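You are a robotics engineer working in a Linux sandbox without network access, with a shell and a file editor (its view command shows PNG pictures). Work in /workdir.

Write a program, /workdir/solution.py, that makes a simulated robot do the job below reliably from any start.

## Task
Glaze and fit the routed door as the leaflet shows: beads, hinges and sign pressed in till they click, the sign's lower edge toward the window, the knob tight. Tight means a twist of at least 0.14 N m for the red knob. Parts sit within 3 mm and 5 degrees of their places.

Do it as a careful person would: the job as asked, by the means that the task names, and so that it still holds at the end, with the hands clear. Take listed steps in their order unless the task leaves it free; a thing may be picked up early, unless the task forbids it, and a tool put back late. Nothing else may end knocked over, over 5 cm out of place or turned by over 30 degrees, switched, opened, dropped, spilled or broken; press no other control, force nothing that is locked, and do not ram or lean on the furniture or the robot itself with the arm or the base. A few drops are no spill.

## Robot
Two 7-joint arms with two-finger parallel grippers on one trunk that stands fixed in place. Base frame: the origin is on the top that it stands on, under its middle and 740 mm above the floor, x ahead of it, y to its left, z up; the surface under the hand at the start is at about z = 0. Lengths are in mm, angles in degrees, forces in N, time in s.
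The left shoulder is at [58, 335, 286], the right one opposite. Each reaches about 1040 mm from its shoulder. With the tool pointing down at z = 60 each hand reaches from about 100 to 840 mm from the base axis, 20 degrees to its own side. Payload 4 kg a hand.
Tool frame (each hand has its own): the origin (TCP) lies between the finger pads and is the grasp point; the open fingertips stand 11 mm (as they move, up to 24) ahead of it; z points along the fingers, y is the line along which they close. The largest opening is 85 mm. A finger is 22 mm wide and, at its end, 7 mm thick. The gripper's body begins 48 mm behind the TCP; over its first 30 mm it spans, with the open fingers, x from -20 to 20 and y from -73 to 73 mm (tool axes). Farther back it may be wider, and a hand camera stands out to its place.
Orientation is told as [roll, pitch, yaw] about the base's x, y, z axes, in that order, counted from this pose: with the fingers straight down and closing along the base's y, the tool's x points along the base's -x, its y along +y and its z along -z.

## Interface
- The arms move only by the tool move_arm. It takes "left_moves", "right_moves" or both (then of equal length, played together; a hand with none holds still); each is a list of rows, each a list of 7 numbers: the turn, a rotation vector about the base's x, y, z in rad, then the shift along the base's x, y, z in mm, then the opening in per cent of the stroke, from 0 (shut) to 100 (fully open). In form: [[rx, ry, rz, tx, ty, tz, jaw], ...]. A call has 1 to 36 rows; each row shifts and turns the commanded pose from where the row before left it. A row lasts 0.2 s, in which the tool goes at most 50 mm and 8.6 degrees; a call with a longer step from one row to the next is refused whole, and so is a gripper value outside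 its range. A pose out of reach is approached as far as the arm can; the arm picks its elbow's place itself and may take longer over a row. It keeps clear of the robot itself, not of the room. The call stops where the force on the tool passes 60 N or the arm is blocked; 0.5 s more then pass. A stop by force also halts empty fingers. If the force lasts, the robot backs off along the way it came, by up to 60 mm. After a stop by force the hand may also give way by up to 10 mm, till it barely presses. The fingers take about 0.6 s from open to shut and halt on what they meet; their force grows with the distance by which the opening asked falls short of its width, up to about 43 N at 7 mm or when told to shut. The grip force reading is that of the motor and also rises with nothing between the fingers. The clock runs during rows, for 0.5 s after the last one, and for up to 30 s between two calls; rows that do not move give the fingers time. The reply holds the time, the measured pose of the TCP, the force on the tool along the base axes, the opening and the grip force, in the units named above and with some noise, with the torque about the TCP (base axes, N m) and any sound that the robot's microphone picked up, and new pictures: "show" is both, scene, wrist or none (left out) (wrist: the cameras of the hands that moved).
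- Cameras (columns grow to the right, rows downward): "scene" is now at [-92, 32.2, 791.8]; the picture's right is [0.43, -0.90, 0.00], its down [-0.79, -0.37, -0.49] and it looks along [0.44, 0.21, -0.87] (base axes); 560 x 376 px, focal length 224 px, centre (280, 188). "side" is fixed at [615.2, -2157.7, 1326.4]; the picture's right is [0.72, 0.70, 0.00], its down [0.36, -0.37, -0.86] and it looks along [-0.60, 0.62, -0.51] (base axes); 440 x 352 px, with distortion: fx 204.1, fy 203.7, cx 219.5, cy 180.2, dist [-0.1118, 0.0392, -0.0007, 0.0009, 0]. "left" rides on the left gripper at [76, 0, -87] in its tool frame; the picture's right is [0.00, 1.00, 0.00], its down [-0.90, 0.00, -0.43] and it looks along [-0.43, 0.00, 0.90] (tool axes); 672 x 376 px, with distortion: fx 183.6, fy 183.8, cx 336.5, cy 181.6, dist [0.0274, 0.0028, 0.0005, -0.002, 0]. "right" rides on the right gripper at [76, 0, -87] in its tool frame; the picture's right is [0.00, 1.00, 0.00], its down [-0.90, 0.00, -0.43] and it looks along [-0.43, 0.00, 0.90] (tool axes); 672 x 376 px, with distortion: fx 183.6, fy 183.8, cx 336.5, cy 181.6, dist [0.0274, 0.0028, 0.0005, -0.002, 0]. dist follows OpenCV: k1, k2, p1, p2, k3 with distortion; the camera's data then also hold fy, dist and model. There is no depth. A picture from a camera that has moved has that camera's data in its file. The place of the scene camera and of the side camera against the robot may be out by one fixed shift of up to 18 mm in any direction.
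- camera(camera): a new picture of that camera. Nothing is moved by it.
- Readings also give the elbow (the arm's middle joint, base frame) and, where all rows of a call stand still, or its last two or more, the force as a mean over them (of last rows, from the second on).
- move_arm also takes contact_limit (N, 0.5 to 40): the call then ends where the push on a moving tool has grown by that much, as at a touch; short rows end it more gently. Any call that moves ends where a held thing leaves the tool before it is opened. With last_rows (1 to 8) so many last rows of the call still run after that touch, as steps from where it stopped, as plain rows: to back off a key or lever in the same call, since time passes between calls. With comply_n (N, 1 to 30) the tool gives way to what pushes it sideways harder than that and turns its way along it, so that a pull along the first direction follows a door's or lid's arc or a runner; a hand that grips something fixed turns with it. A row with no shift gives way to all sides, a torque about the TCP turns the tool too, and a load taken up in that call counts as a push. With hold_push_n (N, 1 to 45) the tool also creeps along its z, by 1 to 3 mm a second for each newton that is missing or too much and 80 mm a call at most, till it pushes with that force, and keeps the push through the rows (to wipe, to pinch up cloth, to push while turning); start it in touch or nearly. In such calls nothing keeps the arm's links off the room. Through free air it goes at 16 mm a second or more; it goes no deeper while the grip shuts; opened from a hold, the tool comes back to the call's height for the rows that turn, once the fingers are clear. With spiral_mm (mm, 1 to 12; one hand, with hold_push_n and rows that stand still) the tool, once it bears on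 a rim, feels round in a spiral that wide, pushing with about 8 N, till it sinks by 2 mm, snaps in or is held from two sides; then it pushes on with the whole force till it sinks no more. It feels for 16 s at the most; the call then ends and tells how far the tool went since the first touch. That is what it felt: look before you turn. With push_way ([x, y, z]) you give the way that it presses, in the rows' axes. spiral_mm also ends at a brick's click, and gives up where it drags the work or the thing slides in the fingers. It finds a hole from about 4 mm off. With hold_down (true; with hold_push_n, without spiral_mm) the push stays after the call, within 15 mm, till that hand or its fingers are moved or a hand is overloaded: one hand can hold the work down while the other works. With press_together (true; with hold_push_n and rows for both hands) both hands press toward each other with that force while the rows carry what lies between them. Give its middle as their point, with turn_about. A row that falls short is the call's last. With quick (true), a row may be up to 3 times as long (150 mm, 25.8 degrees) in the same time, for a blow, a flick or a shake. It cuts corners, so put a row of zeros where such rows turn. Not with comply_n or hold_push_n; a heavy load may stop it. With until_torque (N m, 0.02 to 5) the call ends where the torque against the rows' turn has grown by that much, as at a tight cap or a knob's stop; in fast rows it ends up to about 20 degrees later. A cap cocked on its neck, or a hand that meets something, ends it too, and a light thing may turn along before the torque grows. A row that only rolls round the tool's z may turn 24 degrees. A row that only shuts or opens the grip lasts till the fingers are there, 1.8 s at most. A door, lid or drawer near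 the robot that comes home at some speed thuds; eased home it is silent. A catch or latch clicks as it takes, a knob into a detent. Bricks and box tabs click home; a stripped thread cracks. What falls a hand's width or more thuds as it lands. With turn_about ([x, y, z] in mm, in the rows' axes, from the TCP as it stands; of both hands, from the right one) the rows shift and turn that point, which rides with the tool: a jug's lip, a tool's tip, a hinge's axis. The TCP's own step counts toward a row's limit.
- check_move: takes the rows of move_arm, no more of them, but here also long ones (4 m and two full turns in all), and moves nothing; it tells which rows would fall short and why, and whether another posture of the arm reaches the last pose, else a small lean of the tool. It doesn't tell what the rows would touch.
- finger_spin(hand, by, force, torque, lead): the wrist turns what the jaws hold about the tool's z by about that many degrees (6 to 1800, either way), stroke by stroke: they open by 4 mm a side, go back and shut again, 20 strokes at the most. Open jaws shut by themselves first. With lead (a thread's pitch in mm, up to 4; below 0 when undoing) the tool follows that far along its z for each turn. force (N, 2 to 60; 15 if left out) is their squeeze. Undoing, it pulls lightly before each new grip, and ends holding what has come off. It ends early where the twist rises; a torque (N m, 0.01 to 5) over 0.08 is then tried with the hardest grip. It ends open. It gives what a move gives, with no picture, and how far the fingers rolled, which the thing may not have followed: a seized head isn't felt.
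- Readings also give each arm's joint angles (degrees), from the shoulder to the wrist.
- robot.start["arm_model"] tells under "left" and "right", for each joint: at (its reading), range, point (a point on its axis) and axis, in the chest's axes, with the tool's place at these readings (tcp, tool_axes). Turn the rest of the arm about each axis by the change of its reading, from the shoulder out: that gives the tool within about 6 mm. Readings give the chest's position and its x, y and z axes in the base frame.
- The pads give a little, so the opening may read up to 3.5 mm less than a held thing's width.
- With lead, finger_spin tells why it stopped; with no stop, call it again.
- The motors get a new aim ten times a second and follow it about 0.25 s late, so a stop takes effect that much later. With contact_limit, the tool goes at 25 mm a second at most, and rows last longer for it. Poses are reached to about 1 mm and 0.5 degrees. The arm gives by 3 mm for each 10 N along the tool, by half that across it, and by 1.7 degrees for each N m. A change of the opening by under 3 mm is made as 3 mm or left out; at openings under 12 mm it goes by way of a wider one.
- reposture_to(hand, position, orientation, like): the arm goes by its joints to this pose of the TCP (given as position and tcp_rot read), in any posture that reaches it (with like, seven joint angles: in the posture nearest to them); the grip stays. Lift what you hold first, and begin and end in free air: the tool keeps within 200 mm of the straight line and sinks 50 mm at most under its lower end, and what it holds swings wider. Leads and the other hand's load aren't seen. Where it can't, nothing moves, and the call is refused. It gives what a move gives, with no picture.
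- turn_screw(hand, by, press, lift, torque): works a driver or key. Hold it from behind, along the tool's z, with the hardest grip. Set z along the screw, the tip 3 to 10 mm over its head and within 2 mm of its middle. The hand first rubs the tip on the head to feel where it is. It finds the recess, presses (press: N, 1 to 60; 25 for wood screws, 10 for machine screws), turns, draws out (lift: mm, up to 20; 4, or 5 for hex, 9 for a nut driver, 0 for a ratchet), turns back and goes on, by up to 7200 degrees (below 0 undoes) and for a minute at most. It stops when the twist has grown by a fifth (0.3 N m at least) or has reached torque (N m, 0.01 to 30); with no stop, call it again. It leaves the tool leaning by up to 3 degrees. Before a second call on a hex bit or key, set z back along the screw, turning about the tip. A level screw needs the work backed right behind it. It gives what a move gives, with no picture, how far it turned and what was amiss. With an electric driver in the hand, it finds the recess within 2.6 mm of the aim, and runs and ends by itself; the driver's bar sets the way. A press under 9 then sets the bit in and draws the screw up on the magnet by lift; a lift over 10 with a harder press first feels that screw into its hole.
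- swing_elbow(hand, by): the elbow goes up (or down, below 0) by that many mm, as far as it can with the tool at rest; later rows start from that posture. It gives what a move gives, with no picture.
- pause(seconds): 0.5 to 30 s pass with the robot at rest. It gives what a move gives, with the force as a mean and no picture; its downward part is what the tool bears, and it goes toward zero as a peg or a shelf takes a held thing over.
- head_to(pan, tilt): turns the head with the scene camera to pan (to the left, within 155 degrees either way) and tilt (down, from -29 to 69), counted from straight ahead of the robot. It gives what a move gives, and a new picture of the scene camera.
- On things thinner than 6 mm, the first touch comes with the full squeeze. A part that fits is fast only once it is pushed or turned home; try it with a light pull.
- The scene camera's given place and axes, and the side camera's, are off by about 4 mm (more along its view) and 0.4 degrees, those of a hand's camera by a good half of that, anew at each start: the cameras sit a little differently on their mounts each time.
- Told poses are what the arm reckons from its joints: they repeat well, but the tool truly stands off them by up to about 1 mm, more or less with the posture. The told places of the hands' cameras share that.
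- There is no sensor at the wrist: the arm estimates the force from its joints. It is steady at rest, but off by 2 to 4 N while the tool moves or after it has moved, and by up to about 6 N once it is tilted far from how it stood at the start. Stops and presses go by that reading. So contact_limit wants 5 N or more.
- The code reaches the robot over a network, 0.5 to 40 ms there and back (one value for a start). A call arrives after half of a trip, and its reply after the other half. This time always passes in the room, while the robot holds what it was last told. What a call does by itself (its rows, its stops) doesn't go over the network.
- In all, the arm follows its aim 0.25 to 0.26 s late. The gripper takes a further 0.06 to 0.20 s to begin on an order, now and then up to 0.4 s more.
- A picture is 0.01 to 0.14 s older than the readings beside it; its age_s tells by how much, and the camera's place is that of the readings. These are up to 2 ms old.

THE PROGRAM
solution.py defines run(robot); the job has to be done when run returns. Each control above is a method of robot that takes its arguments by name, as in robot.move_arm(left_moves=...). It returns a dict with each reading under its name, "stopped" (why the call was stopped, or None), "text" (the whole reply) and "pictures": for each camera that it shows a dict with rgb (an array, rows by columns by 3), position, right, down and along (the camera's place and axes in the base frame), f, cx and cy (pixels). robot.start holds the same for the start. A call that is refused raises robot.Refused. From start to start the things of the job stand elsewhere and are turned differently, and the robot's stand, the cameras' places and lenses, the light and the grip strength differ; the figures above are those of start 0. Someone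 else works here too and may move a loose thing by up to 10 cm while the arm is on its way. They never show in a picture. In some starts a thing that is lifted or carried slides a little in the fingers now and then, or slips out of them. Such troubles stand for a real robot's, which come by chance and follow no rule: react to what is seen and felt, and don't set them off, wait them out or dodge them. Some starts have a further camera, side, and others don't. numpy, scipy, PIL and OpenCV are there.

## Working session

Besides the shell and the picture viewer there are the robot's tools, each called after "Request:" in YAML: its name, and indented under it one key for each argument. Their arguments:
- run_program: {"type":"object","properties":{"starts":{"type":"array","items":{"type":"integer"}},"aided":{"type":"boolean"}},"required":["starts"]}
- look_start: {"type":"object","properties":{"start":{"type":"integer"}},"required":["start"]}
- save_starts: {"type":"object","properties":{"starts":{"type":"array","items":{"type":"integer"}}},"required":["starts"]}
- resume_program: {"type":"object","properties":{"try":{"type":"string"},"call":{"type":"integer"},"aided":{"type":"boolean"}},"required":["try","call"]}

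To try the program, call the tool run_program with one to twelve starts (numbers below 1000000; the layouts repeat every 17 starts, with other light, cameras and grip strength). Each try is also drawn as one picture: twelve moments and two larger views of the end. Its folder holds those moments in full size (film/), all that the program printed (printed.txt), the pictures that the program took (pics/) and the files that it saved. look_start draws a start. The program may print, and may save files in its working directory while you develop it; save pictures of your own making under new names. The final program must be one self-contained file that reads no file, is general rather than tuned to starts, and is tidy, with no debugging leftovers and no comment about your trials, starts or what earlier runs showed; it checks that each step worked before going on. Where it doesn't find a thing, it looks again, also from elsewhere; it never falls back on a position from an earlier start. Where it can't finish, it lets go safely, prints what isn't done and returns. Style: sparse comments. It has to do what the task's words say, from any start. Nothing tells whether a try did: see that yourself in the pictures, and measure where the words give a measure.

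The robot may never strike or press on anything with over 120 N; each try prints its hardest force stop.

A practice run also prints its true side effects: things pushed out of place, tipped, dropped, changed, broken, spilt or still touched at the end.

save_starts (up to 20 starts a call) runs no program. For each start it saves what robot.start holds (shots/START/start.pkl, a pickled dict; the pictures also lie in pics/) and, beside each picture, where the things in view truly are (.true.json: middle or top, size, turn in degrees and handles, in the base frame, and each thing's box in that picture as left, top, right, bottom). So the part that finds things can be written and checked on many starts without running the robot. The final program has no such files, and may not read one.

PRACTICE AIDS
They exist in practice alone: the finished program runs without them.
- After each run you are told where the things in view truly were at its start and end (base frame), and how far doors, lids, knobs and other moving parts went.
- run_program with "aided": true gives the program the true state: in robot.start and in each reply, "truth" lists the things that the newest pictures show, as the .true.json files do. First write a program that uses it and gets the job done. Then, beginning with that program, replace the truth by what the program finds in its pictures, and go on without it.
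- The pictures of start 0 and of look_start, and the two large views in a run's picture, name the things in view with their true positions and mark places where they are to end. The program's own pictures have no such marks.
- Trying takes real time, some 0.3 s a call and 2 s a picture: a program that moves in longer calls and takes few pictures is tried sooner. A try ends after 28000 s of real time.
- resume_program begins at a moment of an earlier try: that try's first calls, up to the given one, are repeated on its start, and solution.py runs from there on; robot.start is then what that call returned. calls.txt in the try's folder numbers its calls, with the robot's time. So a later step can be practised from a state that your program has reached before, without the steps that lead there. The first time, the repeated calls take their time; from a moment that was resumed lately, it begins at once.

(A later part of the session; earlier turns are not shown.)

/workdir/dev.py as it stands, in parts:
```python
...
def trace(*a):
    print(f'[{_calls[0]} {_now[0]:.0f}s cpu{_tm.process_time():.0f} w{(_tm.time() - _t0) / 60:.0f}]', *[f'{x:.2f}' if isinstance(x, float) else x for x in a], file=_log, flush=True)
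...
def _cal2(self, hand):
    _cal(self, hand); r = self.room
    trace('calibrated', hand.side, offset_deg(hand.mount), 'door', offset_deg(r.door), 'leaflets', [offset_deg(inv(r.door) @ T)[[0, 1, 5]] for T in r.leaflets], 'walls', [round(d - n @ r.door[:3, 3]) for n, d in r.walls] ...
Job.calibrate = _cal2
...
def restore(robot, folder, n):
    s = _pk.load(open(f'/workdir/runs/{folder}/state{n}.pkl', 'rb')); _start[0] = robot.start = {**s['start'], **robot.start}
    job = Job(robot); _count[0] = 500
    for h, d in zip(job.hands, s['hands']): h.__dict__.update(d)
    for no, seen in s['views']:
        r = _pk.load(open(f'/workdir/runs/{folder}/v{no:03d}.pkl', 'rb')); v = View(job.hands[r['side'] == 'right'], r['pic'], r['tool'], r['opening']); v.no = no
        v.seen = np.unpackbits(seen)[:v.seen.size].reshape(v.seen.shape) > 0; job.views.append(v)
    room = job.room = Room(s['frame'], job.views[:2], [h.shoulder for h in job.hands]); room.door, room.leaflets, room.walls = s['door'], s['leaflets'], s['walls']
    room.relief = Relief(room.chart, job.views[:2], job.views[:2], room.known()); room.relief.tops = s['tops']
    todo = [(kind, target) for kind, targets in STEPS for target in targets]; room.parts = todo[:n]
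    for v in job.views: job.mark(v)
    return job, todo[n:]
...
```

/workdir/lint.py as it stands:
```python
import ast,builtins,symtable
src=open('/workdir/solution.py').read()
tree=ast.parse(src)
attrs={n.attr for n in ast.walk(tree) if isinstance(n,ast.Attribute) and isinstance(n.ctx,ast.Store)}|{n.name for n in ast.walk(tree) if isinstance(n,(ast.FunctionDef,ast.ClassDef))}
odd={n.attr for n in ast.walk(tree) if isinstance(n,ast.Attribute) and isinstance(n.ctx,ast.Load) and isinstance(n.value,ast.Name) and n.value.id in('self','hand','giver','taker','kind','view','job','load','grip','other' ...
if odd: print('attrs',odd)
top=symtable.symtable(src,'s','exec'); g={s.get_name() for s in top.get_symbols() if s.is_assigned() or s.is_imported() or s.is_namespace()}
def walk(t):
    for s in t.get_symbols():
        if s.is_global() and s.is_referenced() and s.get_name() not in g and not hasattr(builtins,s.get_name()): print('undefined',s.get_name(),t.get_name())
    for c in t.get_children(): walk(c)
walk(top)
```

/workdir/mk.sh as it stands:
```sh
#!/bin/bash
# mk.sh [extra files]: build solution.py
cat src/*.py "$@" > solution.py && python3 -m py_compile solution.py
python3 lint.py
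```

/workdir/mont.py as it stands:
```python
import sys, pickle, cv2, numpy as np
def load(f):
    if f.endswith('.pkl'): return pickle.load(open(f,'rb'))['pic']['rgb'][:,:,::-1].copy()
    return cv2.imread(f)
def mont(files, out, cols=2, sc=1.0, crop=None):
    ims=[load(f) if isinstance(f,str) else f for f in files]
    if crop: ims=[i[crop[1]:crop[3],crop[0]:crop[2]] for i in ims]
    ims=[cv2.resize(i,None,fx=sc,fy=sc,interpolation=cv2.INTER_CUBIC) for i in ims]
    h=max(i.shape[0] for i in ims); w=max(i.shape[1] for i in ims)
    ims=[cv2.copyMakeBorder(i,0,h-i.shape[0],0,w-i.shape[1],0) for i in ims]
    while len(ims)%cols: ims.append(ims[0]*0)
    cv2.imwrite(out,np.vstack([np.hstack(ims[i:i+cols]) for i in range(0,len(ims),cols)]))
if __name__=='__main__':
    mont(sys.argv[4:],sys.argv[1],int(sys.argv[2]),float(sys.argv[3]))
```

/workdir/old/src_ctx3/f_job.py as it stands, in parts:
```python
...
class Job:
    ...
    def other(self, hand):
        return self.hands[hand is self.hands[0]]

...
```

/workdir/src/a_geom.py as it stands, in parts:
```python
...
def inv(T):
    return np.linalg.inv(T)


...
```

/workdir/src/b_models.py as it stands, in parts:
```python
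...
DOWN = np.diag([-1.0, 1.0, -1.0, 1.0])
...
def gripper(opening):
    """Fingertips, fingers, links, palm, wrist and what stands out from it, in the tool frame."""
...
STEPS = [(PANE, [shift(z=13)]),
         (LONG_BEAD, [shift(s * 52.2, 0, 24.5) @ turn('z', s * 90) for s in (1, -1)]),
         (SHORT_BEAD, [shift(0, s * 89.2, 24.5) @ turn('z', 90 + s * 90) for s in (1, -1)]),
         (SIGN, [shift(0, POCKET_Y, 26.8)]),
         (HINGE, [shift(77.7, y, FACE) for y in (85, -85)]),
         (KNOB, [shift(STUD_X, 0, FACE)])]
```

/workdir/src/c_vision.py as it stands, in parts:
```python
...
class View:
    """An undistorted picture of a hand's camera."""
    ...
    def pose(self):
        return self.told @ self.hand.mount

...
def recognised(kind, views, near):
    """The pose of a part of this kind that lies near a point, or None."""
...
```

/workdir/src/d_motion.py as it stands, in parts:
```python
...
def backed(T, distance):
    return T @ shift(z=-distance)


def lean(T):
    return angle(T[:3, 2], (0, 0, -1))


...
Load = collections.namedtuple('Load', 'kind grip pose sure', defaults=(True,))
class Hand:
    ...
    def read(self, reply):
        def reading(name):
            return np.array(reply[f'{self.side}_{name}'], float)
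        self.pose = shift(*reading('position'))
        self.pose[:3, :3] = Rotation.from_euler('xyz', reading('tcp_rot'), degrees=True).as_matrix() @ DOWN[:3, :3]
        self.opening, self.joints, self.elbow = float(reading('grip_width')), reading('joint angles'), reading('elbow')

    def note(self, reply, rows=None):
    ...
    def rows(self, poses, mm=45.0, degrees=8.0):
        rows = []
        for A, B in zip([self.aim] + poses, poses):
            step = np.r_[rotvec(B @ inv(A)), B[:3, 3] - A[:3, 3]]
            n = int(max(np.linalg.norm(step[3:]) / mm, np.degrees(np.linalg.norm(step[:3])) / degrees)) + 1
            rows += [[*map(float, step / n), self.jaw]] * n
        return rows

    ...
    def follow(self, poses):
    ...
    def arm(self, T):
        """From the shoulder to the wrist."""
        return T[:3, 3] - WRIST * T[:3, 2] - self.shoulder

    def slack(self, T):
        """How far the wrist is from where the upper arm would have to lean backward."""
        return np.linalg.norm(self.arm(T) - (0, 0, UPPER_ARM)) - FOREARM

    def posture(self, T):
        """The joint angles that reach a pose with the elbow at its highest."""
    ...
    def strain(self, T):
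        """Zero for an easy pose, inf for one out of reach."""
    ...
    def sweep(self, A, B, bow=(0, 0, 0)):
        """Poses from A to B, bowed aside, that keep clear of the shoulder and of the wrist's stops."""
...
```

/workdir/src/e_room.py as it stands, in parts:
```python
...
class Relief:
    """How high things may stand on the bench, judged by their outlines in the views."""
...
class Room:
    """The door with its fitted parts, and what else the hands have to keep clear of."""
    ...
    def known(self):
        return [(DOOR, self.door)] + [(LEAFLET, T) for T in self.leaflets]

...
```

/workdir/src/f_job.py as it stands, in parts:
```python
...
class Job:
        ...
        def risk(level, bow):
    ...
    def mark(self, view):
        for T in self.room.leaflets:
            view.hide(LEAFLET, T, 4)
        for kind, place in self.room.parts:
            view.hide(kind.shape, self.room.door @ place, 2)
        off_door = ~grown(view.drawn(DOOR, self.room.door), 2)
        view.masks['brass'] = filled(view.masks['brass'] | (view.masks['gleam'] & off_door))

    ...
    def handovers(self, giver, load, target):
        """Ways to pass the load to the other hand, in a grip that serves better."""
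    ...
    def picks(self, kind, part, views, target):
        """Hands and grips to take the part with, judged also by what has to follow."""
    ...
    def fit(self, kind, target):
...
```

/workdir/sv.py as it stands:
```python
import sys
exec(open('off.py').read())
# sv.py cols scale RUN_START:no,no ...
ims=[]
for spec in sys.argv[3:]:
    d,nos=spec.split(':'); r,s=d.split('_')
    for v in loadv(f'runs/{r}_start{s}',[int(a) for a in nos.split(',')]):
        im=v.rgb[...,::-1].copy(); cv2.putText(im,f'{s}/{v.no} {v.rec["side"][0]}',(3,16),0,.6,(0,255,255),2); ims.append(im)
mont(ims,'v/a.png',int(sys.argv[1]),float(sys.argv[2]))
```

View /workdir/v/a.png

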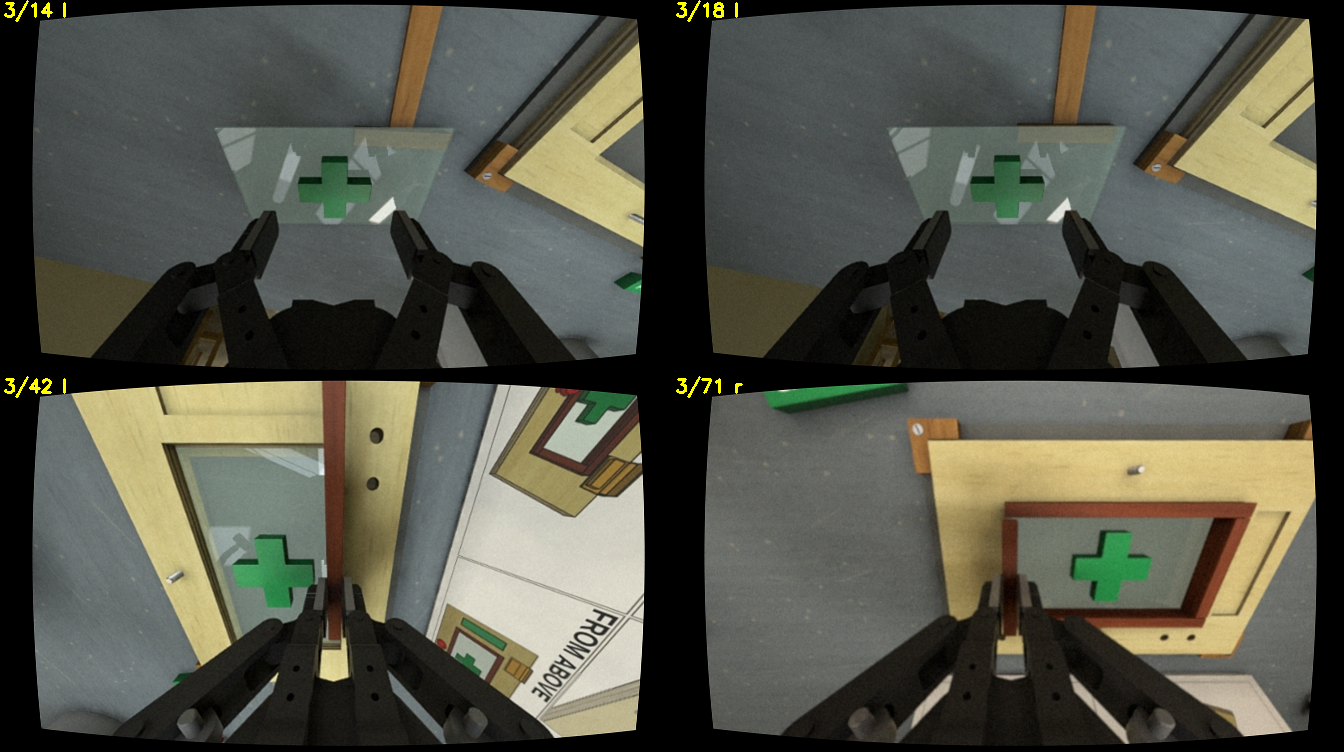

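```bash
cd /workdir; grep -H "slipped\|left the tool" runs/0*/trace.txt | cut -c1-170 | head -50; grep -H -A3 "pick .*lean" runs/021_start3/trace.txt | head -8 | cut -c1-200; cat runs/023_start3/calls.txt | sed -n '86,92p;116,121p;144,150p;164,170p'
```

```text
runs/016_start5/trace.txt:[57 90s cpu5] TROUBLE the pane slipped out of the left hand
runs/018_start3/trace.txt:[51 82s cpu5 w2] TROUBLE the pane slipped out of the left hand
runs/019_start0/trace.txt:[78 113s cpu7 w3] TROUBLE the long bead slipped out of the left hand
runs/019_start15/trace.txt:[118 169s cpu11 w4] TROUBLE the long bead slipped out of the left hand
runs/019_start3/trace.txt:[164 276s cpu19 w7] TROUBLE the short bead slipped out of the right hand
runs/021_start3/trace.txt:[209 275s cpu19 w6] TROUBLE the short bead slipped out of the right hand
runs/023_start0/trace.txt:[209 290s cpu16 w7]    >> stopped (right hand): the held thing left the tool; the commanded pose is now the measured one
runs/023_start0/trace.txt:[209 290s cpu16 w7] TROUBLE the short bead slipped out of the right hand
runs/023_start3/trace.txt:[71 97s cpu5 w2] TROUBLE the pane slipped out of the left hand
runs/023_start3/trace.txt:[90 120s cpu6 w3] TROUBLE the pane slipped out of the left hand
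runs/023_start3/trace.txt:[119 155s cpu8 w4] TROUBLE the pane slipped out of the left hand
runs/023_start3/trace.txt:[148 190s cpu11 w4] TROUBLE the pane slipped out of the left hand
runs/023_start3/trace.txt:[415 570s cpu36 w14] TROUBLE the short bead slipped out of the right hand
runs/021_start3/trace.txt:[67 86s cpu5 w2] pick left cost 0.95 lean 2.25 offset 0 fits True
runs/021_start3/trace.txt-[71 92s cpu5 w2] pregrasp 14 [-0.26 -0.   -0.01 -0.    0.    0.05] like 0.00 0.00
runs/021_start3/trace.txt-[71 92s cpu5 w2] TROUBLE the pane has moved
runs/021_start3/trace.txt-[91 112s cpu7 w2] found pane [129.73 660.33  -0.  ] [ 0.    0.   18.15] like 0.94 [18, 19, 20]
runs/021_start3/trace.txt:[91 112s cpu7 w2] pick left cost 0.19 lean 0.00 offset 0 fits True
runs/021_start3/trace.txt-[95 116s cpu7 w2] pregrasp 21 [-0.36  0.34  0.21 -0.03  0.02 -0.11] like 0.93 0.93
runs/021_start3/trace.txt-[98 122s cpu7 w2] shut 66.10 off [ 0.24 -0.12  0.3 ]
runs/021_start3/trace.txt-[103 128s cpu8 w3] in hand 22 [-0.01 -0.01  0.27] like 0.95 0.95
86 114.6 s move_arm
87 117.3 s move_arm
88 118.6 s move_arm
89 118.6 s check_move
90 120.3 s move_arm
91 121.2 s check_move
92 123.3 s move_arm
116 151.8 s move_arm
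117 153.3 s move_arm
118 153.4 s check_move
119 155.3 s move_arm
120 156.3 s check_move
121 158.2 s move_arm
144 184.2 s move_arm
145 186.9 s move_arm
146 188.4 s move_arm
147 188.5 s check_move
148 189.9 s move_arm
149 191.0 s check_move
150 193.3 s move_arm
164 209.5 s move_arm
165 212.2 s move_arm
166 213.8 s move_arm
167 213.8 s check_move
168 215.9 s move_arm
169 217.8 s move_arm
170 218.5 s move_arm
```

```bash
cd /workdir; for f in runs/01[6-9]_*/trace.txt runs/02*/trace.txt; do echo -n "$(echo $f | cut -d/ -f2): "; grep -E "shut |in hand|slipped|STEP|  down |swung " $f | sed -E 's/^\[[^]]*\] *//' | awk '/^STEP/{printf " |%s ", $2} /^shut/{printf "g"} /slipped/{printf "SLIP "} /^in hand/{s=$0; sub(/.*\[/,"",s); sub(/\].*/,"",s); n=split(s,a," "); printf "(%s) ", a[n]} /^down/{s=$0; sub(/.*\[/,"",s); sub(/\].*/,"",s); n=split(s,a," "); printf "d%s ", a[n]}'; echo; done
```

```text
016_start0: g(0.) (0.) (0.01) (0.01) (0.) (0.) (0.) (0.) (0.) (0.) (0.) (0.01) (0.) (0.) (0.) (0.01) (0.01) (0.) (0.) (0.01) (0.) (0.) (0.01) (0.) (0.) (0.) (0.) (0.01) 
016_start5: gSLIP g(0.) g(0.01) g(0.02) g(0.) g(0.03) g(0.) g(-0.) (-0.) g(-0.) g(-0.) g(0.) g(-0.) (-0.) (-0.) (-0.) (0.) (-0.) (0.) (-0.) (-0.) (-0.) (-0.) (-0.) (-0.) (-0.) (-0.) (-0.) g(0.) (0.) (0.) (0.) (0.) (0.) (0.) (0.) (0.) (0.) (-0.) (0.) (-0.) (-0.) (-0.) (-0.) (0.) (-0.) g(-0.) 
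017_start0: 
018_start0: g(-0.66) 
018_start1: g(-0.09) 
018_start15: g(0.44) 
018_start2: g(0.25) 
018_start3: gSLIP g(-0.16) 
018_start6: g(-1.83) 
019_start0:  |0 g(-0.41)  |1 gSLIP g(6.52)  |2 g(1.24)  |3 g(8.41) g
019_start1:  |0 g(0.27)  |1 g(0.7) 
019_start15:  |0 g(1.75)  |1 g(-0.26) g(-0.34)  |2 gSLIP g(-3.38) (-3.38) (-3.4) (-3.38) (-3.38) (-3.39) g(-0.22)  |3 g(-0.62) g(0.87)  |4 
019_start2:  |0 g(-0.04)  |1 g(-0.1)  |2 gg(1.46)  |3 g(1.85) g(-0.58) 
019_start3:  |0 g(-0.07)  |1 g(0.64)  |2 g(10.03)  |3 g(23.56) SLIP g(2.6) g(2.26)  |4 g(0.32) g(0.05) g(0.99) (-5.27) g(1.6) g(5.77) g(0.36) 
019_start6:  |0 g(0.04)  |1 g(9.03)  |2 g(-0.41)  |3 g(-0.) g(1.15) 
020_start0: 
021_start0:  |0 g(0.97)  |1 g(5.35) d0.8  |2 g(5.96) d2.12  |3 g(21.22) g
021_start1:  |0 g(-0.39)  |1 g(-0.05) d1.24  |2 g(2.32) d2.27  |3 gg(0.98) g(0.89) d0.47 g(1.29) g(0.92) 
021_start15:  |0 g(0.62)  |1 g(-3.73) g(-0.32) d1.5  |2 g(-0.17) d0.03  |3 g(-0.76) g(-0.47) d1.91  |4 g
021_start3:  |0 g(0.27)  |1 g(1.29) d1.06  |2 g(3.61) d0.89  |3 gSLIP g(2.24) g(3.67) d2.94  |4 g(2.53) g(1.95) d0.08 g(0.88) d-0.02 g(2.49) 
022_start0: 
023_start0:  |0 g(-0.11)  |1 g(3.87) d1.47  |2 g(7.15) d-0.59  |3 ggSLIP gg(1.16) d2.9  |4 gg(4.32) d1.39  |5 g(0.3)  |6 g(1.54)  |7 g(-0.91)  |8 g(-0.17) 
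023_start1:  |0 g(-0.26)  |1 g(2.35) d1.47  |2 g(-0.19) d1.3  |3 gg(0.88) d2.54  |4 gg(0.07) d0.16  |5 g(0.11)  |6 g(1.63)  |7 gg(-2.32)  |8 
023_start15:  |0 g(0.75)  |1 ggggg(-0.05) d1.32  |2 g(-0.5) d1.01  |3 gg(-0.84) d-0.  |4 
023_start3:  |0 gSLIP gSLIP gSLIP gSLIP g(0.11)  |1 g(0.07) g(-1.02) d1.25  |2 g(3.68) d3.73  |3 gg(0.41) d1.18  |4 gg(7.15) d5.05 SLIP g |5 g(-0.31)  |6 g(1.31)  |7 g(1.29)  |8 g(-1.58) 
```

```bash
cd /workdir; cat > solution.py <<'E'
def run(robot):
    for i in range(14):
        r = robot.move_arm(left_moves=[[0,0,0,0,0,4 if i < 8 else 15,0]], show='wrist' if i in (0, 5, 9, 13) else 'none')
        print(i, r['time_s'], r['left_position'], r['left_grip_width'], r['left_grasp_force'], r['left_contact_force'], r['left_moment'], r['stopped'])
E
```

```text
(no output)
```

Request:
resume_program:
  try: "023_start3"
  call: 70

```text
start 3: the program ran to its end; ended at 106 s after 14 calls; force stops 0; side effects: none; picture: runs/024_start3/film.png
truly, at the start (base frame, mm): window pane middle [173.0, 585.0, 16.0], turned -66.0 degrees; long glazing bead middle [364.0, 99.0, 9.0], turned -6.0 degrees; long glazing bead middle [356.0, 1.0, 9.0], turned 10.0 degrees; short glazing bead middle [279.0, -77.0, 6.0], turned 121.0 degrees; short glazing bead middle [488.0, 8.0, 6.0], turned -2.0 degrees; first aid sign middle [208.0, 92.0, 6.0], turned -172.0 degrees; knock-in hinge middle [280.0, 751.0, 13.0], turned -143.0 degrees; knock-in hinge middle [565.0, 658.0, 13.0], turned 20.0 degrees; red knob middle [193.0, -42.0, 16.0], turned 118.0 degrees; end board middle [360.0, -166.0, 46.0], turned -90.0 degrees; end board middle [360.0, -210.0, 46.0], turned -90.0 degrees; leaflet middle [604.0, 321.0, 133.0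], turned -90.0 degrees; grooved shelf middle [360.0, -254.0, 42.0], turned -90.0 degrees; routed door frame middle [350.0, 310.0, 21.0], turned -90.0 degrees; pane rest middle [294.0, 575.0, 7.0], turned 22.0 degrees; hinge block middle [390.0, 700.0, 8.0], turned -90.0 degrees
truly, at the end (base frame, mm): window pane middle [166.0, 594.0, 15.0], turned -69.0 degrees; long glazing bead middle [364.0, 99.0, 9.0], turned -6.0 degrees; long glazing bead middle [356.0, 1.0, 9.0], turned 10.0 degrees; short glazing bead middle [279.0, -77.0, 6.0], turned 121.0 degrees; short glazing bead middle [488.0, 8.0, 6.0], turned -2.0 degrees; first aid sign middle [208.0, 92.0, 6.0], turned -172.0 degrees; knock-in hinge middle [280.0, 751.0, 13.0], turned -143.0 degrees; knock-in hinge middle [565.0, 658.0, 13.0], turned 20.0 degrees; red knob middle [193.0, -42.0, 16.0], turned 118.0 degrees; pane rest middle [295.0, 576.0, 7.0], turned 21.0 degrees; hinge block middle [390.0, 700.0, 8.0], turned -90.0 degrees; guard rail middle [200.0, -675.0, 6.0], turned 0.0 degrees; guard rail middle [245.0, -580.0, 6.0], turned 0.0 degrees; guard rail middle [200.0, -485.0, 6.0], turned 0.0 degrees; routed door frame middle [350.0, 310.0, 21.0], turned -90.0 degrees; door rest middle [360.0, -845.0, 9.0], turned 0.0 degrees
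0 96.3 [173.5, 584.0, 35.9] 66.1 35.7 [-0.6, -1.4, -1.4] [0.15, 0.1, -0.46] None
1 97.0 [173.4, 584.3, 40.3] 66.1 35.8 [-1.0, -0.7, -1.4] [0.13, 0.04, -0.32] None
2 97.8 [173.3, 584.4, 44.0] 62.6 2.6 [-1.4, -1.1, 0.3] [0.2, -0.18, -0.28] None
3 98.7 [173.9, 585.2, 48.9] 0.0 22.8 [-1.4, 0.1, 1.7] [-0.06, -0.13, -0.32] stopped in row 1 (left hand): the held thing left the tool; the commanded pose is now the measured one
4 99.4 [173.8, 585.3, 52.1] 0.0 23.1 [-1.2, -1.1, -0.4] [0.12, -0.13, -0.43] None
5 100.1 [174.1, 585.4, 56.0] 0.0 22.6 [-2.2, -1.6, -1.1] [0.16, -0.25, -0.31] None
6 100.8 [173.7, 585.2, 60.3] 0.0 22.9 [-2.3, -0.6, 0.0] [0.11, -0.27, -0.31] None
7 101.5 [173.6, 585.1, 64.0] 0.0 22.6 [-1.7, -0.6, -0.2] [0.25, -0.16, -0.29] None
8 102.2 [173.9, 585.0, 79.2] 0.0 23.7 [-1.0, -1.1, -1.0] [0.22, -0.06, -0.33] None
9 103.0 [173.9, 585.2, 94.1] 0.0 22.8 [-1.8, -0.5, 0.4] [0.05, -0.17, -0.06] None
10 103.7 [173.5, 584.5, 109.4] 0.0 22.9 [-0.7, 0.1, 0.1] [0.03, -0.07, 0.06] None
11 104.4 [174.0, 585.1, 124.3] 0.0 23.0 [-0.9, 0.0, -0.7] [-0.17, -0.15, -0.17] None
12 105.1 [173.5, 585.5, 139.2] 0.0 23.4 [-1.7, -1.0, -0.3] [0.0, -0.16, -0.36] None
13 105.8 [174.0, 585.2, 154.2] 0.0 23.0 [-1.3, -0.5, -0.7] [0.21, -0.13, -0.16] None
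```

```bash
cd /workdir; ls runs/024_start3/pics | tail; python3 -c "
from mont import mont
import glob
f=sorted(glob.glob('runs/024_start3/pics/*left.png'))[-4:]
print(f); mont(f,'v/a.png',2,1)"
```

```text
088_left.json
088_left.png
093_left.json
093_left.png
098_left.json
098_left.png
102_left.json
102_left.png
['runs/024_start3/pics/088_left.png', 'runs/024_start3/pics/093_left.png', 'runs/024_start3/pics/098_left.png', 'runs/024_start3/pics/102_left.png']
```

View /workdir/v/a.png

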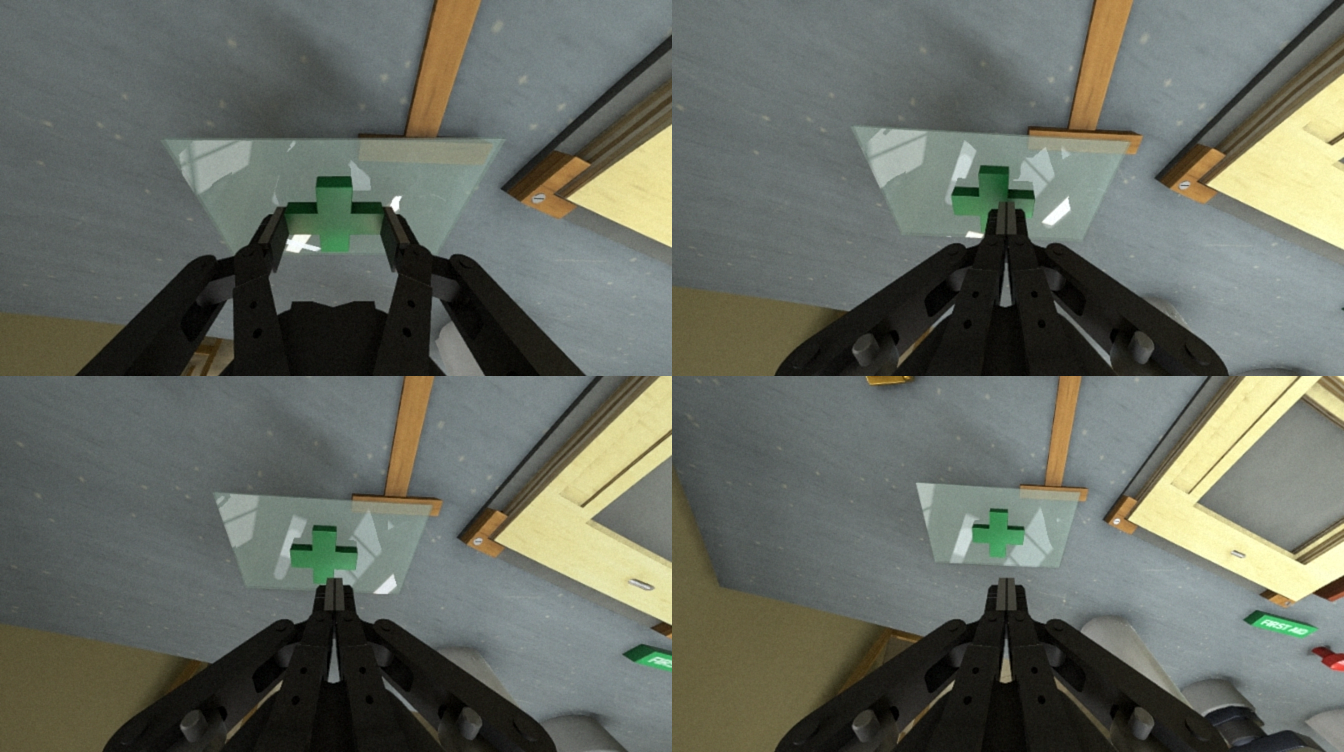

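```bash
cd /workdir; cat > b1.py <<'E'

_hop = Hand.hop
_n = [0]
def _hop2(self, T):
    try:
        _hop(self, T)
        trace('hop ok', self.side, T[:3,3], lean(T), self.joints, 'like', self.posture(T))
    except NoWay:
        o = Rotation.from_matrix((T @ DOWN)[:3, :3]).as_euler('xyz', degrees=True)
        trace('REF from', self.pose[:3,3], lean(self.pose), self.joints, 'to', T[:3,3], lean(T), o, self.posture(T), 'other', self.other.pose[:3,3], self.other.elbow)
        try: self.robot.reposture_to(hand=self.side, position=T[:3,3].tolist(), orientation=o.tolist(), like=self.posture(T).tolist())
        except self.robot.Refused as e: trace('   text', str(e))
        r = self.robot.check_move(**{f'{self.side}_moves': self.rows([T], 4000, 360)}); trace('   check', r['text'])
        _n[0] += 1
        if _n[0] >= 3:
            try:
                self.note(self.robot.reposture_to(hand=self.side, position=T[:3,3].tolist(), orientation=o.tolist())); trace('  free ok', self.joints)
            except self.robot.Refused as e: trace('   text free', str(e))
            self.follow(self.sweep(self.pose, T)); trace('rows', self.joints)
            raise SystemExit
        raise
Hand.hop = _hop2
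def run(robot):
    job, todo = restore(robot, '023_start15', 1)
    job.fit(*todo[0])
E
./mk.sh dev.py b1.py; sed -n '78,82p' runs/023_start15/calls.txt
```

```text
78 97.7 s move_arm
79 99.9 s move_arm
80 100.8 s move_arm
81 101.9 s check_move
82 102.8 s move_arm
```

Request:
resume_program:
  try: "023_start15"
  call: 80

```text
start 15: the program ran to its end; ended at 207 s after 80 calls; force stops 0; side effects: none; picture: runs/025_start15/film.png
truly, at the start (base frame, mm): window pane middle [712.0, 298.0, 16.0], turned 33.0 degrees; long glazing bead middle [146.0, 14.0, 9.0], turned -34.0 degrees; long glazing bead middle [165.0, 318.0, 6.0], turned 51.0 degrees; short glazing bead middle [306.0, -206.0, 6.0], turned 68.0 degrees; knock-in hinge middle [482.0, 585.0, 13.0], turned -15.0 degrees; knock-in hinge middle [671.0, 539.0, 13.0], turned 42.0 degrees; red knob middle [243.0, -151.0, 16.0], turned -19.0 degrees; leaflet middle [492.0, 9.0, 133.0], turned -135.0 degrees; routed door frame middle [325.0, 184.0, 21.0], turned -135.0 degrees; pane rest middle [516.0, 368.0, 7.0], turned -45.0 degrees; hinge block middle [643.0, 405.0, 8.0], turned -129.0 degrees
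truly, at the end (base frame, mm): window pane middle [324.0, 184.0, 21.0], turned 45.0 degrees; long glazing bead middle [146.0, 14.0, 9.0], turned -34.0 degrees; long glazing bead middle [361.0, 146.0, 25.0], turned 45.0 degrees; short glazing bead middle [68.0, -134.0, 6.0], turned 55.0 degrees; short glazing bead middle [306.0, -206.0, 6.0], turned 68.0 degrees; red knob middle [243.0, -151.0, 16.0], turned -19.0 degrees; routed door frame middle [325.0, 183.0, 21.0], turned -135.0 degrees; leaflet middle [490.0, 7.0, 133.0], turned -135.0 degrees; pane rest middle [516.0, 368.0, 7.0], turned -45.0 degrees; end board middle [-4.0, -160.0, 46.0], turned -135.0 degrees; end board middle [-35.0, -191.0, 46.0], turned -135.0 degrees; grooved shelf middle [-66.0, -222.0, 42.0], turned -135.0 degrees; board stand middle [-82.0, -238.0, 15.0], turned -135.0 degrees; grooved shelf middle [-98.0, -253.0, 42.0], turned -135.0 degrees
```

```bash
cd /workdir; cat runs/025_start15/trace.txt | cut -c1-420 | sed -E 's/ +/ /g'; cat runs/025_start15/printed.txt | tail
```

```text
[0 0s cpu1 w2] STEP 1 long bead
[3 105s cpu3 w2] hop ok left [234.99 295.25 118.66] 13.89 [ 6.8 13.7 -0.8 137.6 -2.6 42.4 19.4] like [ 8. 13.81 0. 137.39 -2.78 42.61 19.19]
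[4 107s cpu3 w2] hop ok left [149.66 406.58 151.22] 28.00 [-18.1 12.5 0.9 137.5 9.9 57.2 11.4] like [-18.02 12.42 0. 137.65 9.96 57.15 10.59]
[11 113s cpu3 w2] hop ok left [159.08 347.39 151.2 ] 28.07 [ -4.1 12.3 0.4 138. 2.3 57.8 2.8] like [ -4.21 12.28 0. 137.94 2.18 57.81 2.58]
[12 115s cpu3 w2] hop ok left [149.66 226.58 151.22] 28.00 [ 23. 13.3 -0.6 136.1 -12.7 57. -14. ] like [ 23.76 13.39 0. 136.1 -13.02 57.14 -14.1 ]
[17 120s cpu3 w2] hop ok left [224.71 316.58 111.31] 28.00 [ 2.4 24.6 0.3 129.9 -1.5 53.5 -1.1] like [ 2.5 24.64 0. 129.91 -1.46 53.43 -1.33]
[19 121s cpu3 w2] found long bead [164.67 317.42 5.5 ] [83.39 40.06 40.06] like 0.95 [501, 502, 503] 4.46
[19 121s cpu4 w2] pick right cost 24.90 lean 0.00 offset 56 fits False
[22 126s cpu4 w3] hop ok left [216.4 445.64 166.33] 18.75 [-23.9 10.7 0.9 128.9 8.9 57.9 -7.1] like [-24.29 10.68 0. 129.09 9. 57.74 -7.75]
[23 128s cpu5 w3] hop ok left [205.43 598.85 228.97] 9.25 [-52.9 8.9 1.6 113.1 8.3 63.6 -4.5] like [-54.01 9.03 0. 113.05 8.35 63.63 -4.97]
[24 129s cpu5 w3] hop ok left [153.59 679.02 300. ] 0.00 [-70.2 8.2 6.1 98.9 -1.2 73.1 1.4] like [-75. 8.35 0. 98.77 0. 72.88 -0. ]
[30 138s cpu5 w3] pregrasp 504 [-0.05 -0.33 0.1 -0.02 -0.1 -0.03] like 0.97 0.97
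[33 143s cpu5 w3] shut 16.90 off [-0.16 -0.53 -0.5 ]
[33 143s cpu5 w3] handover [300. 140. 95.] offset 0 pitch 0.00
[36 146s cpu5 w3] hop ok right [204.26 347.03 92.04] 3.28 [ 78.6 62.7 -0.5 41.5 2.6 73.2 -22.7] like [ 78.89 62.65 0. 41.69 2.13 73.11 -22.47]
[37 148s cpu5 w3] hop ok right [225.3 293.34 117.92] 17.10 [80.5 46.3 0.2 74.7 15.1 46.9 -9.3] like [80.41 46.25 0. 74.99 15.2 46.59 -9.26]
[38 150s cpu5 w3] hop ok right [244.61 238.19 117.78] 31.58 [ 82.9 38.1 0.6 100.5 51.8 26.4 -22.1] like [ 82.61 38.1 0. 100.45 52.19 26.65 -22.52]
[39 154s cpu5 w3] hop ok right [252.96 173.85 109.28] 45.00 [ 82.7 37.3 -4.5 122.2 111.9 36.1 -61. ] like [ 86.07 36.95 0. 122.42 112.41 33.42 -62.57]
[43 157s cpu5 w3] hop ok left [186.03 620.33 265.26] 6.65 [-63.4 8.5 0.6 105.7 3. 71.8 7.6] like [-64.07 8.61 0. 105.65 2.66 71.92 7.53]
[44 158s cpu5 w3] hop ok left [217. 511.67 226.06] 16.26 [-47.1 9.2 -0.2 115.3 2.1 71.8 18.9] like [-46.88 9.19 0. 115.3 1.87 71.68 18.85]
[45 160s cpu5 w3] hop ok left [240.79 402.93 196.08] 26.23 [-29.6 14.4 -0.1 120.1 -4.8 71.6 33.5] like [-29.49 14.23 0. 120.2 -4.98 71.46 33.56]
[46 161s cpu5 w3] hop ok left [276.2 305.71 173.8 ] 35.98 [-15.2 24.2 -0.5 117.3 -15. 72.4 51. ] like [-14.65 24.08 0. 117.39 -15.35 72.39 51.22]
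[47 163s cpu5 w3] hop ok left [317.77 213.65 155.95] 45.00 [ -3.1 35.2 0.2 108.8 -25.6 76.2 69. ] like [ -3.29 35.2 0. 109.02 -25.83 75.98 68.89]
[50 165s cpu5 w4] swung 505 [ 0.3 -0.25 -0.38 -0.02 -0.18 -0.01] like [np.float64(0.91), np.float64(0.98)]
[52 167s cpu5 w4] pregrasp 507 [ 0.79 0.09 -0.06 -0. -0.2 0.01] like 0.91 0.91
[55 172s cpu5 w4] shut 11.20 off [-0.1 0.1 -1.03]
[60 180s cpu5 w4] hop ok right [257.26 24.37 148.89] 22.65 [ 67. 15.9 -2.3 128.7 37.7 19.1 15.2] like [ 69.15 15.86 0. 128.73 35.74 18.73 16.88]
[61 183s cpu5 w4] hop ok right [ 280.4 -109.6 190. ] 0.00 [ 43.3 9.7 -1.8 120.1 0.4 50.2 59.7] like [ 45. 9.61 0. 120.18 -0. 50.2 60. ]
[65 186s cpu5 w4] hop ok left [315.34 145.79 101.03] 38.80 [ 8.1 37.7 -0.3 113.8 -32.1 60.7 77.4] like [ 8.4 37.86 0. 113.55 -32.34 61.01 77.52]
[66 187s cpu5 w4] hop ok left [326.77 142.71 114.03] 25.77 [ 14.3 29.4 -1.1 116.3 -26. 52.7 89.2] like [ 15.26 29.41 0. 116.31 -26.6 52.83 89.82]
[67 189s cpu5 w4] hop ok left [344.96 145.29 109.01] 12.38 [ 24.2 25.3 1.8 118.9 -17.2 43. 100.6] like [ 22.94 25.41 0. 118.7 -16.31 42.78 99.58]
[68 190s cpu5 w4] hop ok left [361.75 146.7 91.67] 0.00 [ 32.8 25.7 1.9 121.5 -1. 32.9 104.9] like [ 31.3 25.68 0. 121.41 0. 32.9 103.69]
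[70 192s cpu5 w4] in hand 508 [-0. 0.03 -0.2 ] like 0.95 0.95
[70 192s cpu5 w4] door [0.82 0.06 0.04] 0.07
[72 194s cpu5 w4] in -1 [-0.29 -0.08 0.34 -0.1 -0.1 0.06] 
[73 196s cpu5 w4] wall -1.90 stopped in row 8 (left hand): the force 
[75 199s cpu5 w4] down [-1.27 1.43 1.13] stopped in row 4 (left hand): the force 
[77 202s cpu5 w5] side [-1.34 0.23 1.13] stopped in row 7 (left hand): the force 
[78 204s cpu5 w5] >> heard: snap
[78 204s cpu5 w5] end [-1.41 0.62 -1.37 0.1 -0. -0.06]
```

```bash
cd /workdir; cat off.py; python3 - <<'E'
import pickle
st=pickle.load(open('shots/15/start.pkl','rb'))
for s in ('left','right'): print(s, st['arm_model'][s]['range'])
E
```

```text
import glob, pickle, sys, types, time
exec(''.join(open(f).read() for f in sorted(glob.glob('src/*.py'))))
np.set_printoptions(precision=2, suppress=True, linewidth=170)
class FH:
    def __init__(s, side): s.side=side; s.mount=np.eye(4); s.gains=None
def loadv(d, nos=None, mounts=True):
    H={s:FH(s) for s in ('left','right')}; out=[]
    for f in sorted(glob.glob(d+'/v[0-9]*.pkl')):
        no=int(f[-7:-4])
        if nos is not None and no not in nos: continue
        r=pickle.load(open(f,'rb')); H[r['side']].gains=r.get('gains',H[r['side']].gains); v=View(H[r['side']],r['pic'],r['tool'],r['opening']); v.no=no; v.truth=r['truth']; v.rec=r; out.append(v)
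        if mounts: H[r['side']].mount=r['mount']
    return out
def mosaic(views, frame, xs, ys, cell, z=0):
    ch=Chart(frame,xs,ys,cell); P=apply(frame,ch.grid+(0,0,z)); best=np.zeros(P.shape[:2]); im=np.zeros(P.shape,np.uint8)
    for v in views:
        uv=v.pixels(P); w=v.sees(uv)/np.linalg.norm(P-v.pose[:3,3],axis=-1); m=w>best
        im[m]=sample(v.rgb,uv)[m]; best=np.maximum(best,w)
    return im[::-1,::-1,::-1].copy()
def overlay(v, items, sc=2, crop=None):
    im=v.rgb[...,::-1].copy(); im[~v.seen]=(im[~v.seen]*.6+(40,0,0)).astype(np.uint8)
    im=cv2.resize(im,None,fx=sc,fy=sc,interpolation=cv2.INTER_CUBIC); allp=[]
    for shape,T in items:
        pts=shape.outline(apply(inv(T),v.pose[:3,3]))[0] if isinstance(shape,Shape) else shape
        for p in (v.pixels(apply(T,pts))+.5)*sc-.5:
            cv2.circle(im,tuple(np.clip(p,-99,9999).round().astype(int)),1,(255,0,255),-1); allp.append(p)
    if crop:
        allp=np.array(allp); allp=allp[(allp>0).all(1)&(allp<im.shape[1::-1]).all(1)]
        c=np.clip(((allp.min(0)+allp.max(0))/2).astype(int)-crop*sc//2,0,np.array(im.shape[1::-1])-crop*sc); im=im[c[1]:c[1]+crop*sc,c[0]:c[0]+crop*sc]
    cv2.putText(im,str(getattr(v,'no','')),(3,14),0,.5,(255,255,255)); return im
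from mont import mont
ML=shift(4.18,-1.11,3.49)@spin(np.radians((.18,-.16,-.22))); MR=shift(-.31,.07,-2.39)@spin(np.radians((-.25,.05,0)))
def oldv(files,hand,opening=0):
    out=[]
    for f in files:
        d=pickle.load(open(f,'rb')); T=shift(*d['p']); T[:3,:3]=d['R']; v=View(hand,d['pic'],T,opening); v.no=f[-6:-4]; out.append(v)
    return out
def wire(v,S,T,sc=5,crop=100):
    eye=apply(inv(T),v.pose[:3,3]); ray=unit(eye-S.points)
    vis=(((ray*S.normals1).sum(1)>0)|((ray*S.normals2).sum(1)>0))&(S.hit(eye,S.points)>.997)
    return overlay(v,[(S.points[vis],T)],sc,crop)
def startviews(s):
    st=pickle.load(open(f'shots/{s}/start.pkl','rb')); st.setdefault('text',''); rb=types.SimpleNamespace(start=st); out=[]
    for side in ('left','right'):
        h=Hand(rb,side); v=View(h,st['pictures'][side],h.pose,h.opening); v.no=f'{s}{side[0]}'; out.append(v)
    return out
def things(s):
    import json; out={}
    for f in glob.glob(f'shots/{s}/pics/*.true.json'):
        for t in json.load(open(f))['things']: out[(t['name'],tuple(t['centre']))]=t
    return list(out.values())

KINDS={k.name:k for k,_ in STEPS}
def offset_deg(T): return np.r_[T[:3,3],np.degrees(rotvec(T))]
def marked(v):
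    if v.rec.get('door') is not None:
        off=~grown(v.drawn(DOOR,v.rec['door']),2); v.masks['brass']=filled(v.masks['brass']|(v.masks['gleam']&off))
    return v
left [[-175.0, 175.0], [-126.0, 126.0], [-175.0, 175.0], [2.0, 145.0], [-175.0, 175.0], [-117.0, 117.0], [-175.0, 175.0]]
right [[-175.0, 175.0], [-126.0, 126.0], [-175.0, 175.0], [2.0, 145.0], [-175.0, 175.0], [-117.0, 117.0], [-175.0, 175.0]]
```

```bash
cd /workdir; cat > fake.py <<'E'
exec(open('off.py').read())
def trace(*a): print(*[f'{x:.2f}' if isinstance(x, float) else x for x in a])
def restored(folder, n, upto=None):
    s = pickle.load(open(f'runs/{folder}/state{n}.pkl', 'rb'))
    job = Job(types.SimpleNamespace(start=s['start'], Refused=KeyError))
    for h, d in zip(job.hands, s['hands']): h.__dict__.update(d); h.pose = h.aim; h.joints = h.posture(h.pose)
    def view(no):
        r = pickle.load(open(f'runs/{folder}/v{no:03d}.pkl', 'rb')); v = View(job.hands[r['side'] == 'right'], r['pic'], r['tool'], r['opening']); v.no = no; return v
    for no, seen in s['views']:
        v = view(no); v.seen = np.unpackbits(seen)[:v.seen.size].reshape(v.seen.shape) > 0; job.views.append(v)
    room = job.room = Room(s['frame'], job.views[:2], [h.shoulder for h in job.hands]); room.door, room.leaflets, room.walls = s['door'], s['leaflets'], s['walls']
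    room.relief = Relief(room.chart, job.views[:2], job.views[:2], room.known()); room.relief.tops = s['tops']
    todo = [(kind, target) for kind, targets in STEPS for target in targets]; room.parts = todo[:n]
    for v in job.views: job.mark(v)
    def more(nos):
        vs=[view(no) for no in nos]
        for v in vs: job.mark(v)
        job.views += vs; return vs
    return job, todo[n], more
def put(h,T): h.pose=h.aim=T; h.joints=h.posture(T)
E
cat > t16.py <<'E'
exec(open('fake.py').read())
for folder,n,nos,pt,pre in (('023_start15',1,[16,17,18],(164,317,5),19),('023_start1',4,[34,35,36],(470,0,5),37)):
    job,(kind,tg),more=restored(folder,n); vs=more(nos); part=recognised(kind,vs,np.array(pt,float))
    cost,hand,p,grip=next(job.picks(kind,part,vs,tg)); print(cost,hand.side,grip.offset)
    hand.load=Load(kind,grip,inv(grip.tool))
    for c,act in job.handovers(hand,hand.load,tg):
        g,X,twin,gr=act.args; T=X@inv(hand.load.pose); U=X@twin@gr.tool
        print(round(c,1),X[:3,3],gr.offset,'giver',T[:3,3].round(),hand.posture(T).round(),'taker',hand.other.posture(U).round())
E
python3 t16.py
```

```text
24.898658942524843 right 56
20.9 [370.  70.  95.] 0 giver [314.  55. 110.] [  33.   34.    0.  133. -111.   39. -107.] taker [  4.  34.   0. 132. -80.  46.  70.]
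20.9 [370.  70.  95.] 0 giver [314.  55. 110.] [  33.   34.    0.  133. -111.   39. -107.] taker [  4.  34.   0. 132. -80.  46.  70.]
20.9 [300. 140.  95.] 0 giver [253. 173. 110.] [ 86.  37.   0. 122. 112.  33. -63.] taker [  5.  40.   0. 111. -33.  68.  68.]
20.9 [300. 140.  95.] 0 giver [253. 173. 110.] [ 86.  37.   0. 122. 112.  33. -63.] taker [  5.  40.   0. 111. -33.  68.  68.]
21.1 [300. 140.  95.] 0 giver [253. 173. 110.] [ 86.  37.   0. 122. 112.  33. -63.] taker [   5.   40.    0.  111.  -33.   68. -112.]
21.1 [300. 140.  95.] 0 giver [253. 173. 110.] [ 86.  37.   0. 122. 112.  33. -63.] taker [   5.   40.    0.  111.  -33.   68. -112.]
24.1 [370. 140.  95.] 0 giver [323. 173. 110.] [ 75.  38.   0. 120. 123.  29. -64.] taker [   4.   46.    0.   97.  -31.   76. -116.]
24.1 [370. 140.  95.] 0 giver [323. 173. 110.] [ 75.  38.   0. 120. 123.  29. -64.] taker [   4.   46.    0.   97.  -31.   76. -116.]
19.113367678270127 left -34
19.0 [370.   0.  95.] 16 giver [336.  15. 110.] [  19.   33.    0.  135.  -98.   42. -106.] taker [ 16.  35.   0. 127. -87.  43.  64.]
19.0 [370.   0.  95.] -16 giver [336.  15. 110.] [  19.   33.    0.  135.  -98.   42. -106.] taker [ 16.  35.   0. 127. -87.  43.  64.]
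20.6 [370. -70.  95.] 16 giver [336. -55. 110.] [  31.   35.    0.  130. -105.   39. -111.] taker [  4.  34.   0. 129. -78.  46.  67.]
20.6 [370. -70.  95.] -16 giver [336. -55. 110.] [  31.   35.    0.  130. -105.   39. -111.] taker [  4.  34.   0. 129. -78.  46.  67.]
27.3 [230. -70.  95.] 16 giver [197. -87. 110.] [ 96.  33.   0. 138. 115.  41. -79.] taker [  18.   37.    0.  119.  -44.   60. -113.]
27.3 [230. -70.  95.] -16 giver [197. -87. 110.] [ 96.  33.   0. 138. 115.  41. -79.] taker [  18.   37.    0.  119.  -44.   60. -113.]
28.8 [230. 140.  95.] 16 giver [219. 175. 110.] [   2.   35.    0.  129.  -34.   58. -103.] taker [ 90.  33.   0. 133. 117.  37. -73.]
28.8 [230. 140.  95.] -16 giver [219. 175. 110.] [   2.   35.    0.  129.  -34.   58. -103.] taker [ 90.  33.   0. 133. 117.  37. -73.]
```

```bash
cd /workdir; cat > t17.py <<'E'
exec(open('fake.py').read())
job,(kind,tg),more=restored('023_start15',4); vs=more([54,55,56]); part=recognised(kind,vs,np.array((306,-206,5.)))
print([ (v.hand.side, v.tool[:3,3].round()) for v in vs], job.room.walls, [T[:3,3] for T in job.room.leaflets])
for cost,hand,p,grip in itertools.islice(job.picks(kind,part,vs,tg),40):
    T=p@grip.tool; print(round(cost,1),hand.side,grip.offset,round(lean(T)),'strain',round(hand.strain(T),1),round(hand.strain(backed(T,45)),1),'risk',round(job.room.risk([(gripper(31),T)]),1),hand.posture(T).round(), np.linalg.norm(hand.arm(T)).round())
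R=job.hands[1]
for twin,grip in itertools.product(kind.twins,kind.grips):
    T=part@twin@grip.tool
    if lean(T)<13: print('R',grip.offset,round(lean(T)),R.strain(T),R.posture(T).round(),R.slack(T).round(),np.linalg.norm(R.arm(T)).round(),np.hypot(*R.arm(T)[:2]).round(),job.room.risk([(gripper(31),T)]))
E
python3 t17.py | cut -c1-200 | awk 'NR<16 || (NR>41 && NR<62)'; python3 sv.py 2 1 023_15:54,55
```

```text
[('right', array([269., -53.,  72.])), ('right', array([ 152., -190.,   79.])), ('right', array([ 270., -169.,  115.]))] [(array([ 0.7 , -0.71,  0.  ]), np.float64(488.04175124940144)), (array([ 0.71,
33.4 left 34 6 strain 0.1 0.1 risk 28.6 [ 70.  50.   0.  86.   7.  41. 126.] 544.0
33.4 left -34 6 strain 0.1 0.1 risk 28.6 [ 70.  50.   0.  86.   7.  41. 126.] 544.0
33.6 left 34 12 strain 0.0 0.0 risk 24.3 [ 73.  48.   0.  91.  17.  35. -65.] 522.0
33.6 left -34 12 strain 0.0 0.0 risk 24.3 [ 73.  48.   0.  91.  17.  35. -65.] 522.0
33.7 left 34 12 strain 0.0 0.0 risk 24.3 [ 73.  48.   0.  91.  17.  35. 115.] 522.0
33.7 left -34 12 strain 0.0 0.0 risk 24.3 [ 73.  48.   0.  91.  17.  35. 115.] 522.0
34.9 left 34 18 strain 0.0 0.0 risk 27.4 [ 76.  47.   0.  95.  30.  30. -80.] 501.0
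34.9 left -34 18 strain 0.0 0.0 risk 27.4 [ 76.  47.   0.  95.  30.  30. -80.] 501.0
35.0 left 34 18 strain 0.0 0.0 risk 27.4 [ 76.  47.   0.  95.  30.  30. 100.] 501.0
35.0 left -34 18 strain 0.0 0.0 risk 27.4 [ 76.  47.   0.  95.  30.  30. 100.] 501.0
35.1 left -34 6 strain 0.0 0.0 risk 30.6 [ 70.  50.   0.  86.   7.  41. -54.] 544.0
35.1 left 34 6 strain 0.0 0.0 risk 30.6 [ 70.  50.   0.  86.   7.  41. -54.] 544.0
38.0 left 34 0 strain 0.1 0.1 risk 33.6 [ 68.  52.   0.  80.  -0.  48. 134.] 568.0
38.0 left -34 0 strain 0.1 0.1 risk 33.6 [ 68.  52.   0.  80.  -0.  48. 134.] 568.0
R 34 12 inf [  47.   31.    0.  148.  110.   12. -179.] 122.0 225.0 221.0 24.27153539123913
R 34 12 inf [ 47.  31.   0. 148. 110.  12.   1.] 122.0 225.0 221.0 24.27153539123913
R -34 0 3.372901978727594 [ 33.  31.   0. 142.  -0.   7. 126.] 135.0 259.0 254.0 33.644092824674296
R -34 0 3.3719140257324414 [ 33.  31.   0. 142.  -0.   7. -54.] 135.0 259.0 254.0 inf
R 34 0 0.5166013828401547 [ 22.  32.   0. 134.  -0.  14. 136.] 162.0 303.0 299.0 inf
R 34 0 0.3081345055965015 [ 22.  32.   0. 134.  -0.  14. -44.] 162.0 303.0 299.0 inf
R -34 6 inf [ 39.  30.   0. 146.  78.   5.  41.] 126.0 241.0 235.0 28.629954218930852
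R -34 6 inf [  39.   30.    0.  146.   78.    5. -139.] 126.0 241.0 235.0 30.649725928010483
R 34 6 1.9628510788356215 [ 27.  32.   0. 138.  37.   8.  95.] 148.0 279.0 275.0 inf
R 34 6 1.8975951209057305 [ 27.  32.   0. 138.  37.   8. -85.] 148.0 279.0 275.0 inf
R -34 6 1.2186882355560618 [ 27.  32.   0. 138. -18.  15. 149.] 149.0 280.0 276.0 inf
R -34 6 0.29812103815857127 [ 27.  32.   0. 138. -18.  15. -31.] 149.0 280.0 276.0 inf
R 34 6 1.0269675292377627 [ 18.  34.   0. 129. -10.  22. 150.] 180.0 329.0 325.0 inf
R 34 6 0.0 [ 18.  34.   0. 129. -10.  22. -30.] 180.0 329.0 325.0 inf
R -34 12 inf [ 47.  31.   0. 148. 110.  12.   1.] 122.0 225.0 221.0 24.271535391239123
R -34 12 inf [  47.   31.    0.  148.  110.   12. -179.] 122.0 225.0 221.0 24.271535391239123
R 34 12 3.372729680689643 [ 33.  32.   0. 142.  98.  10.  28.] 139.0 257.0 253.0 inf
R 34 12 4.505166020092526 [  33.   32.    0.  142.   98.   10. -152.] 139.0 257.0 253.0 inf
R -34 12 1.6639019670343924 [ 22.  33.   0. 134. -22.  23. 157.] 167.0 304.0 300.0 inf
R -34 12 0.0 [ 22.  33.   0. 134. -22.  23. -23.] 167.0 304.0 300.0 inf
```

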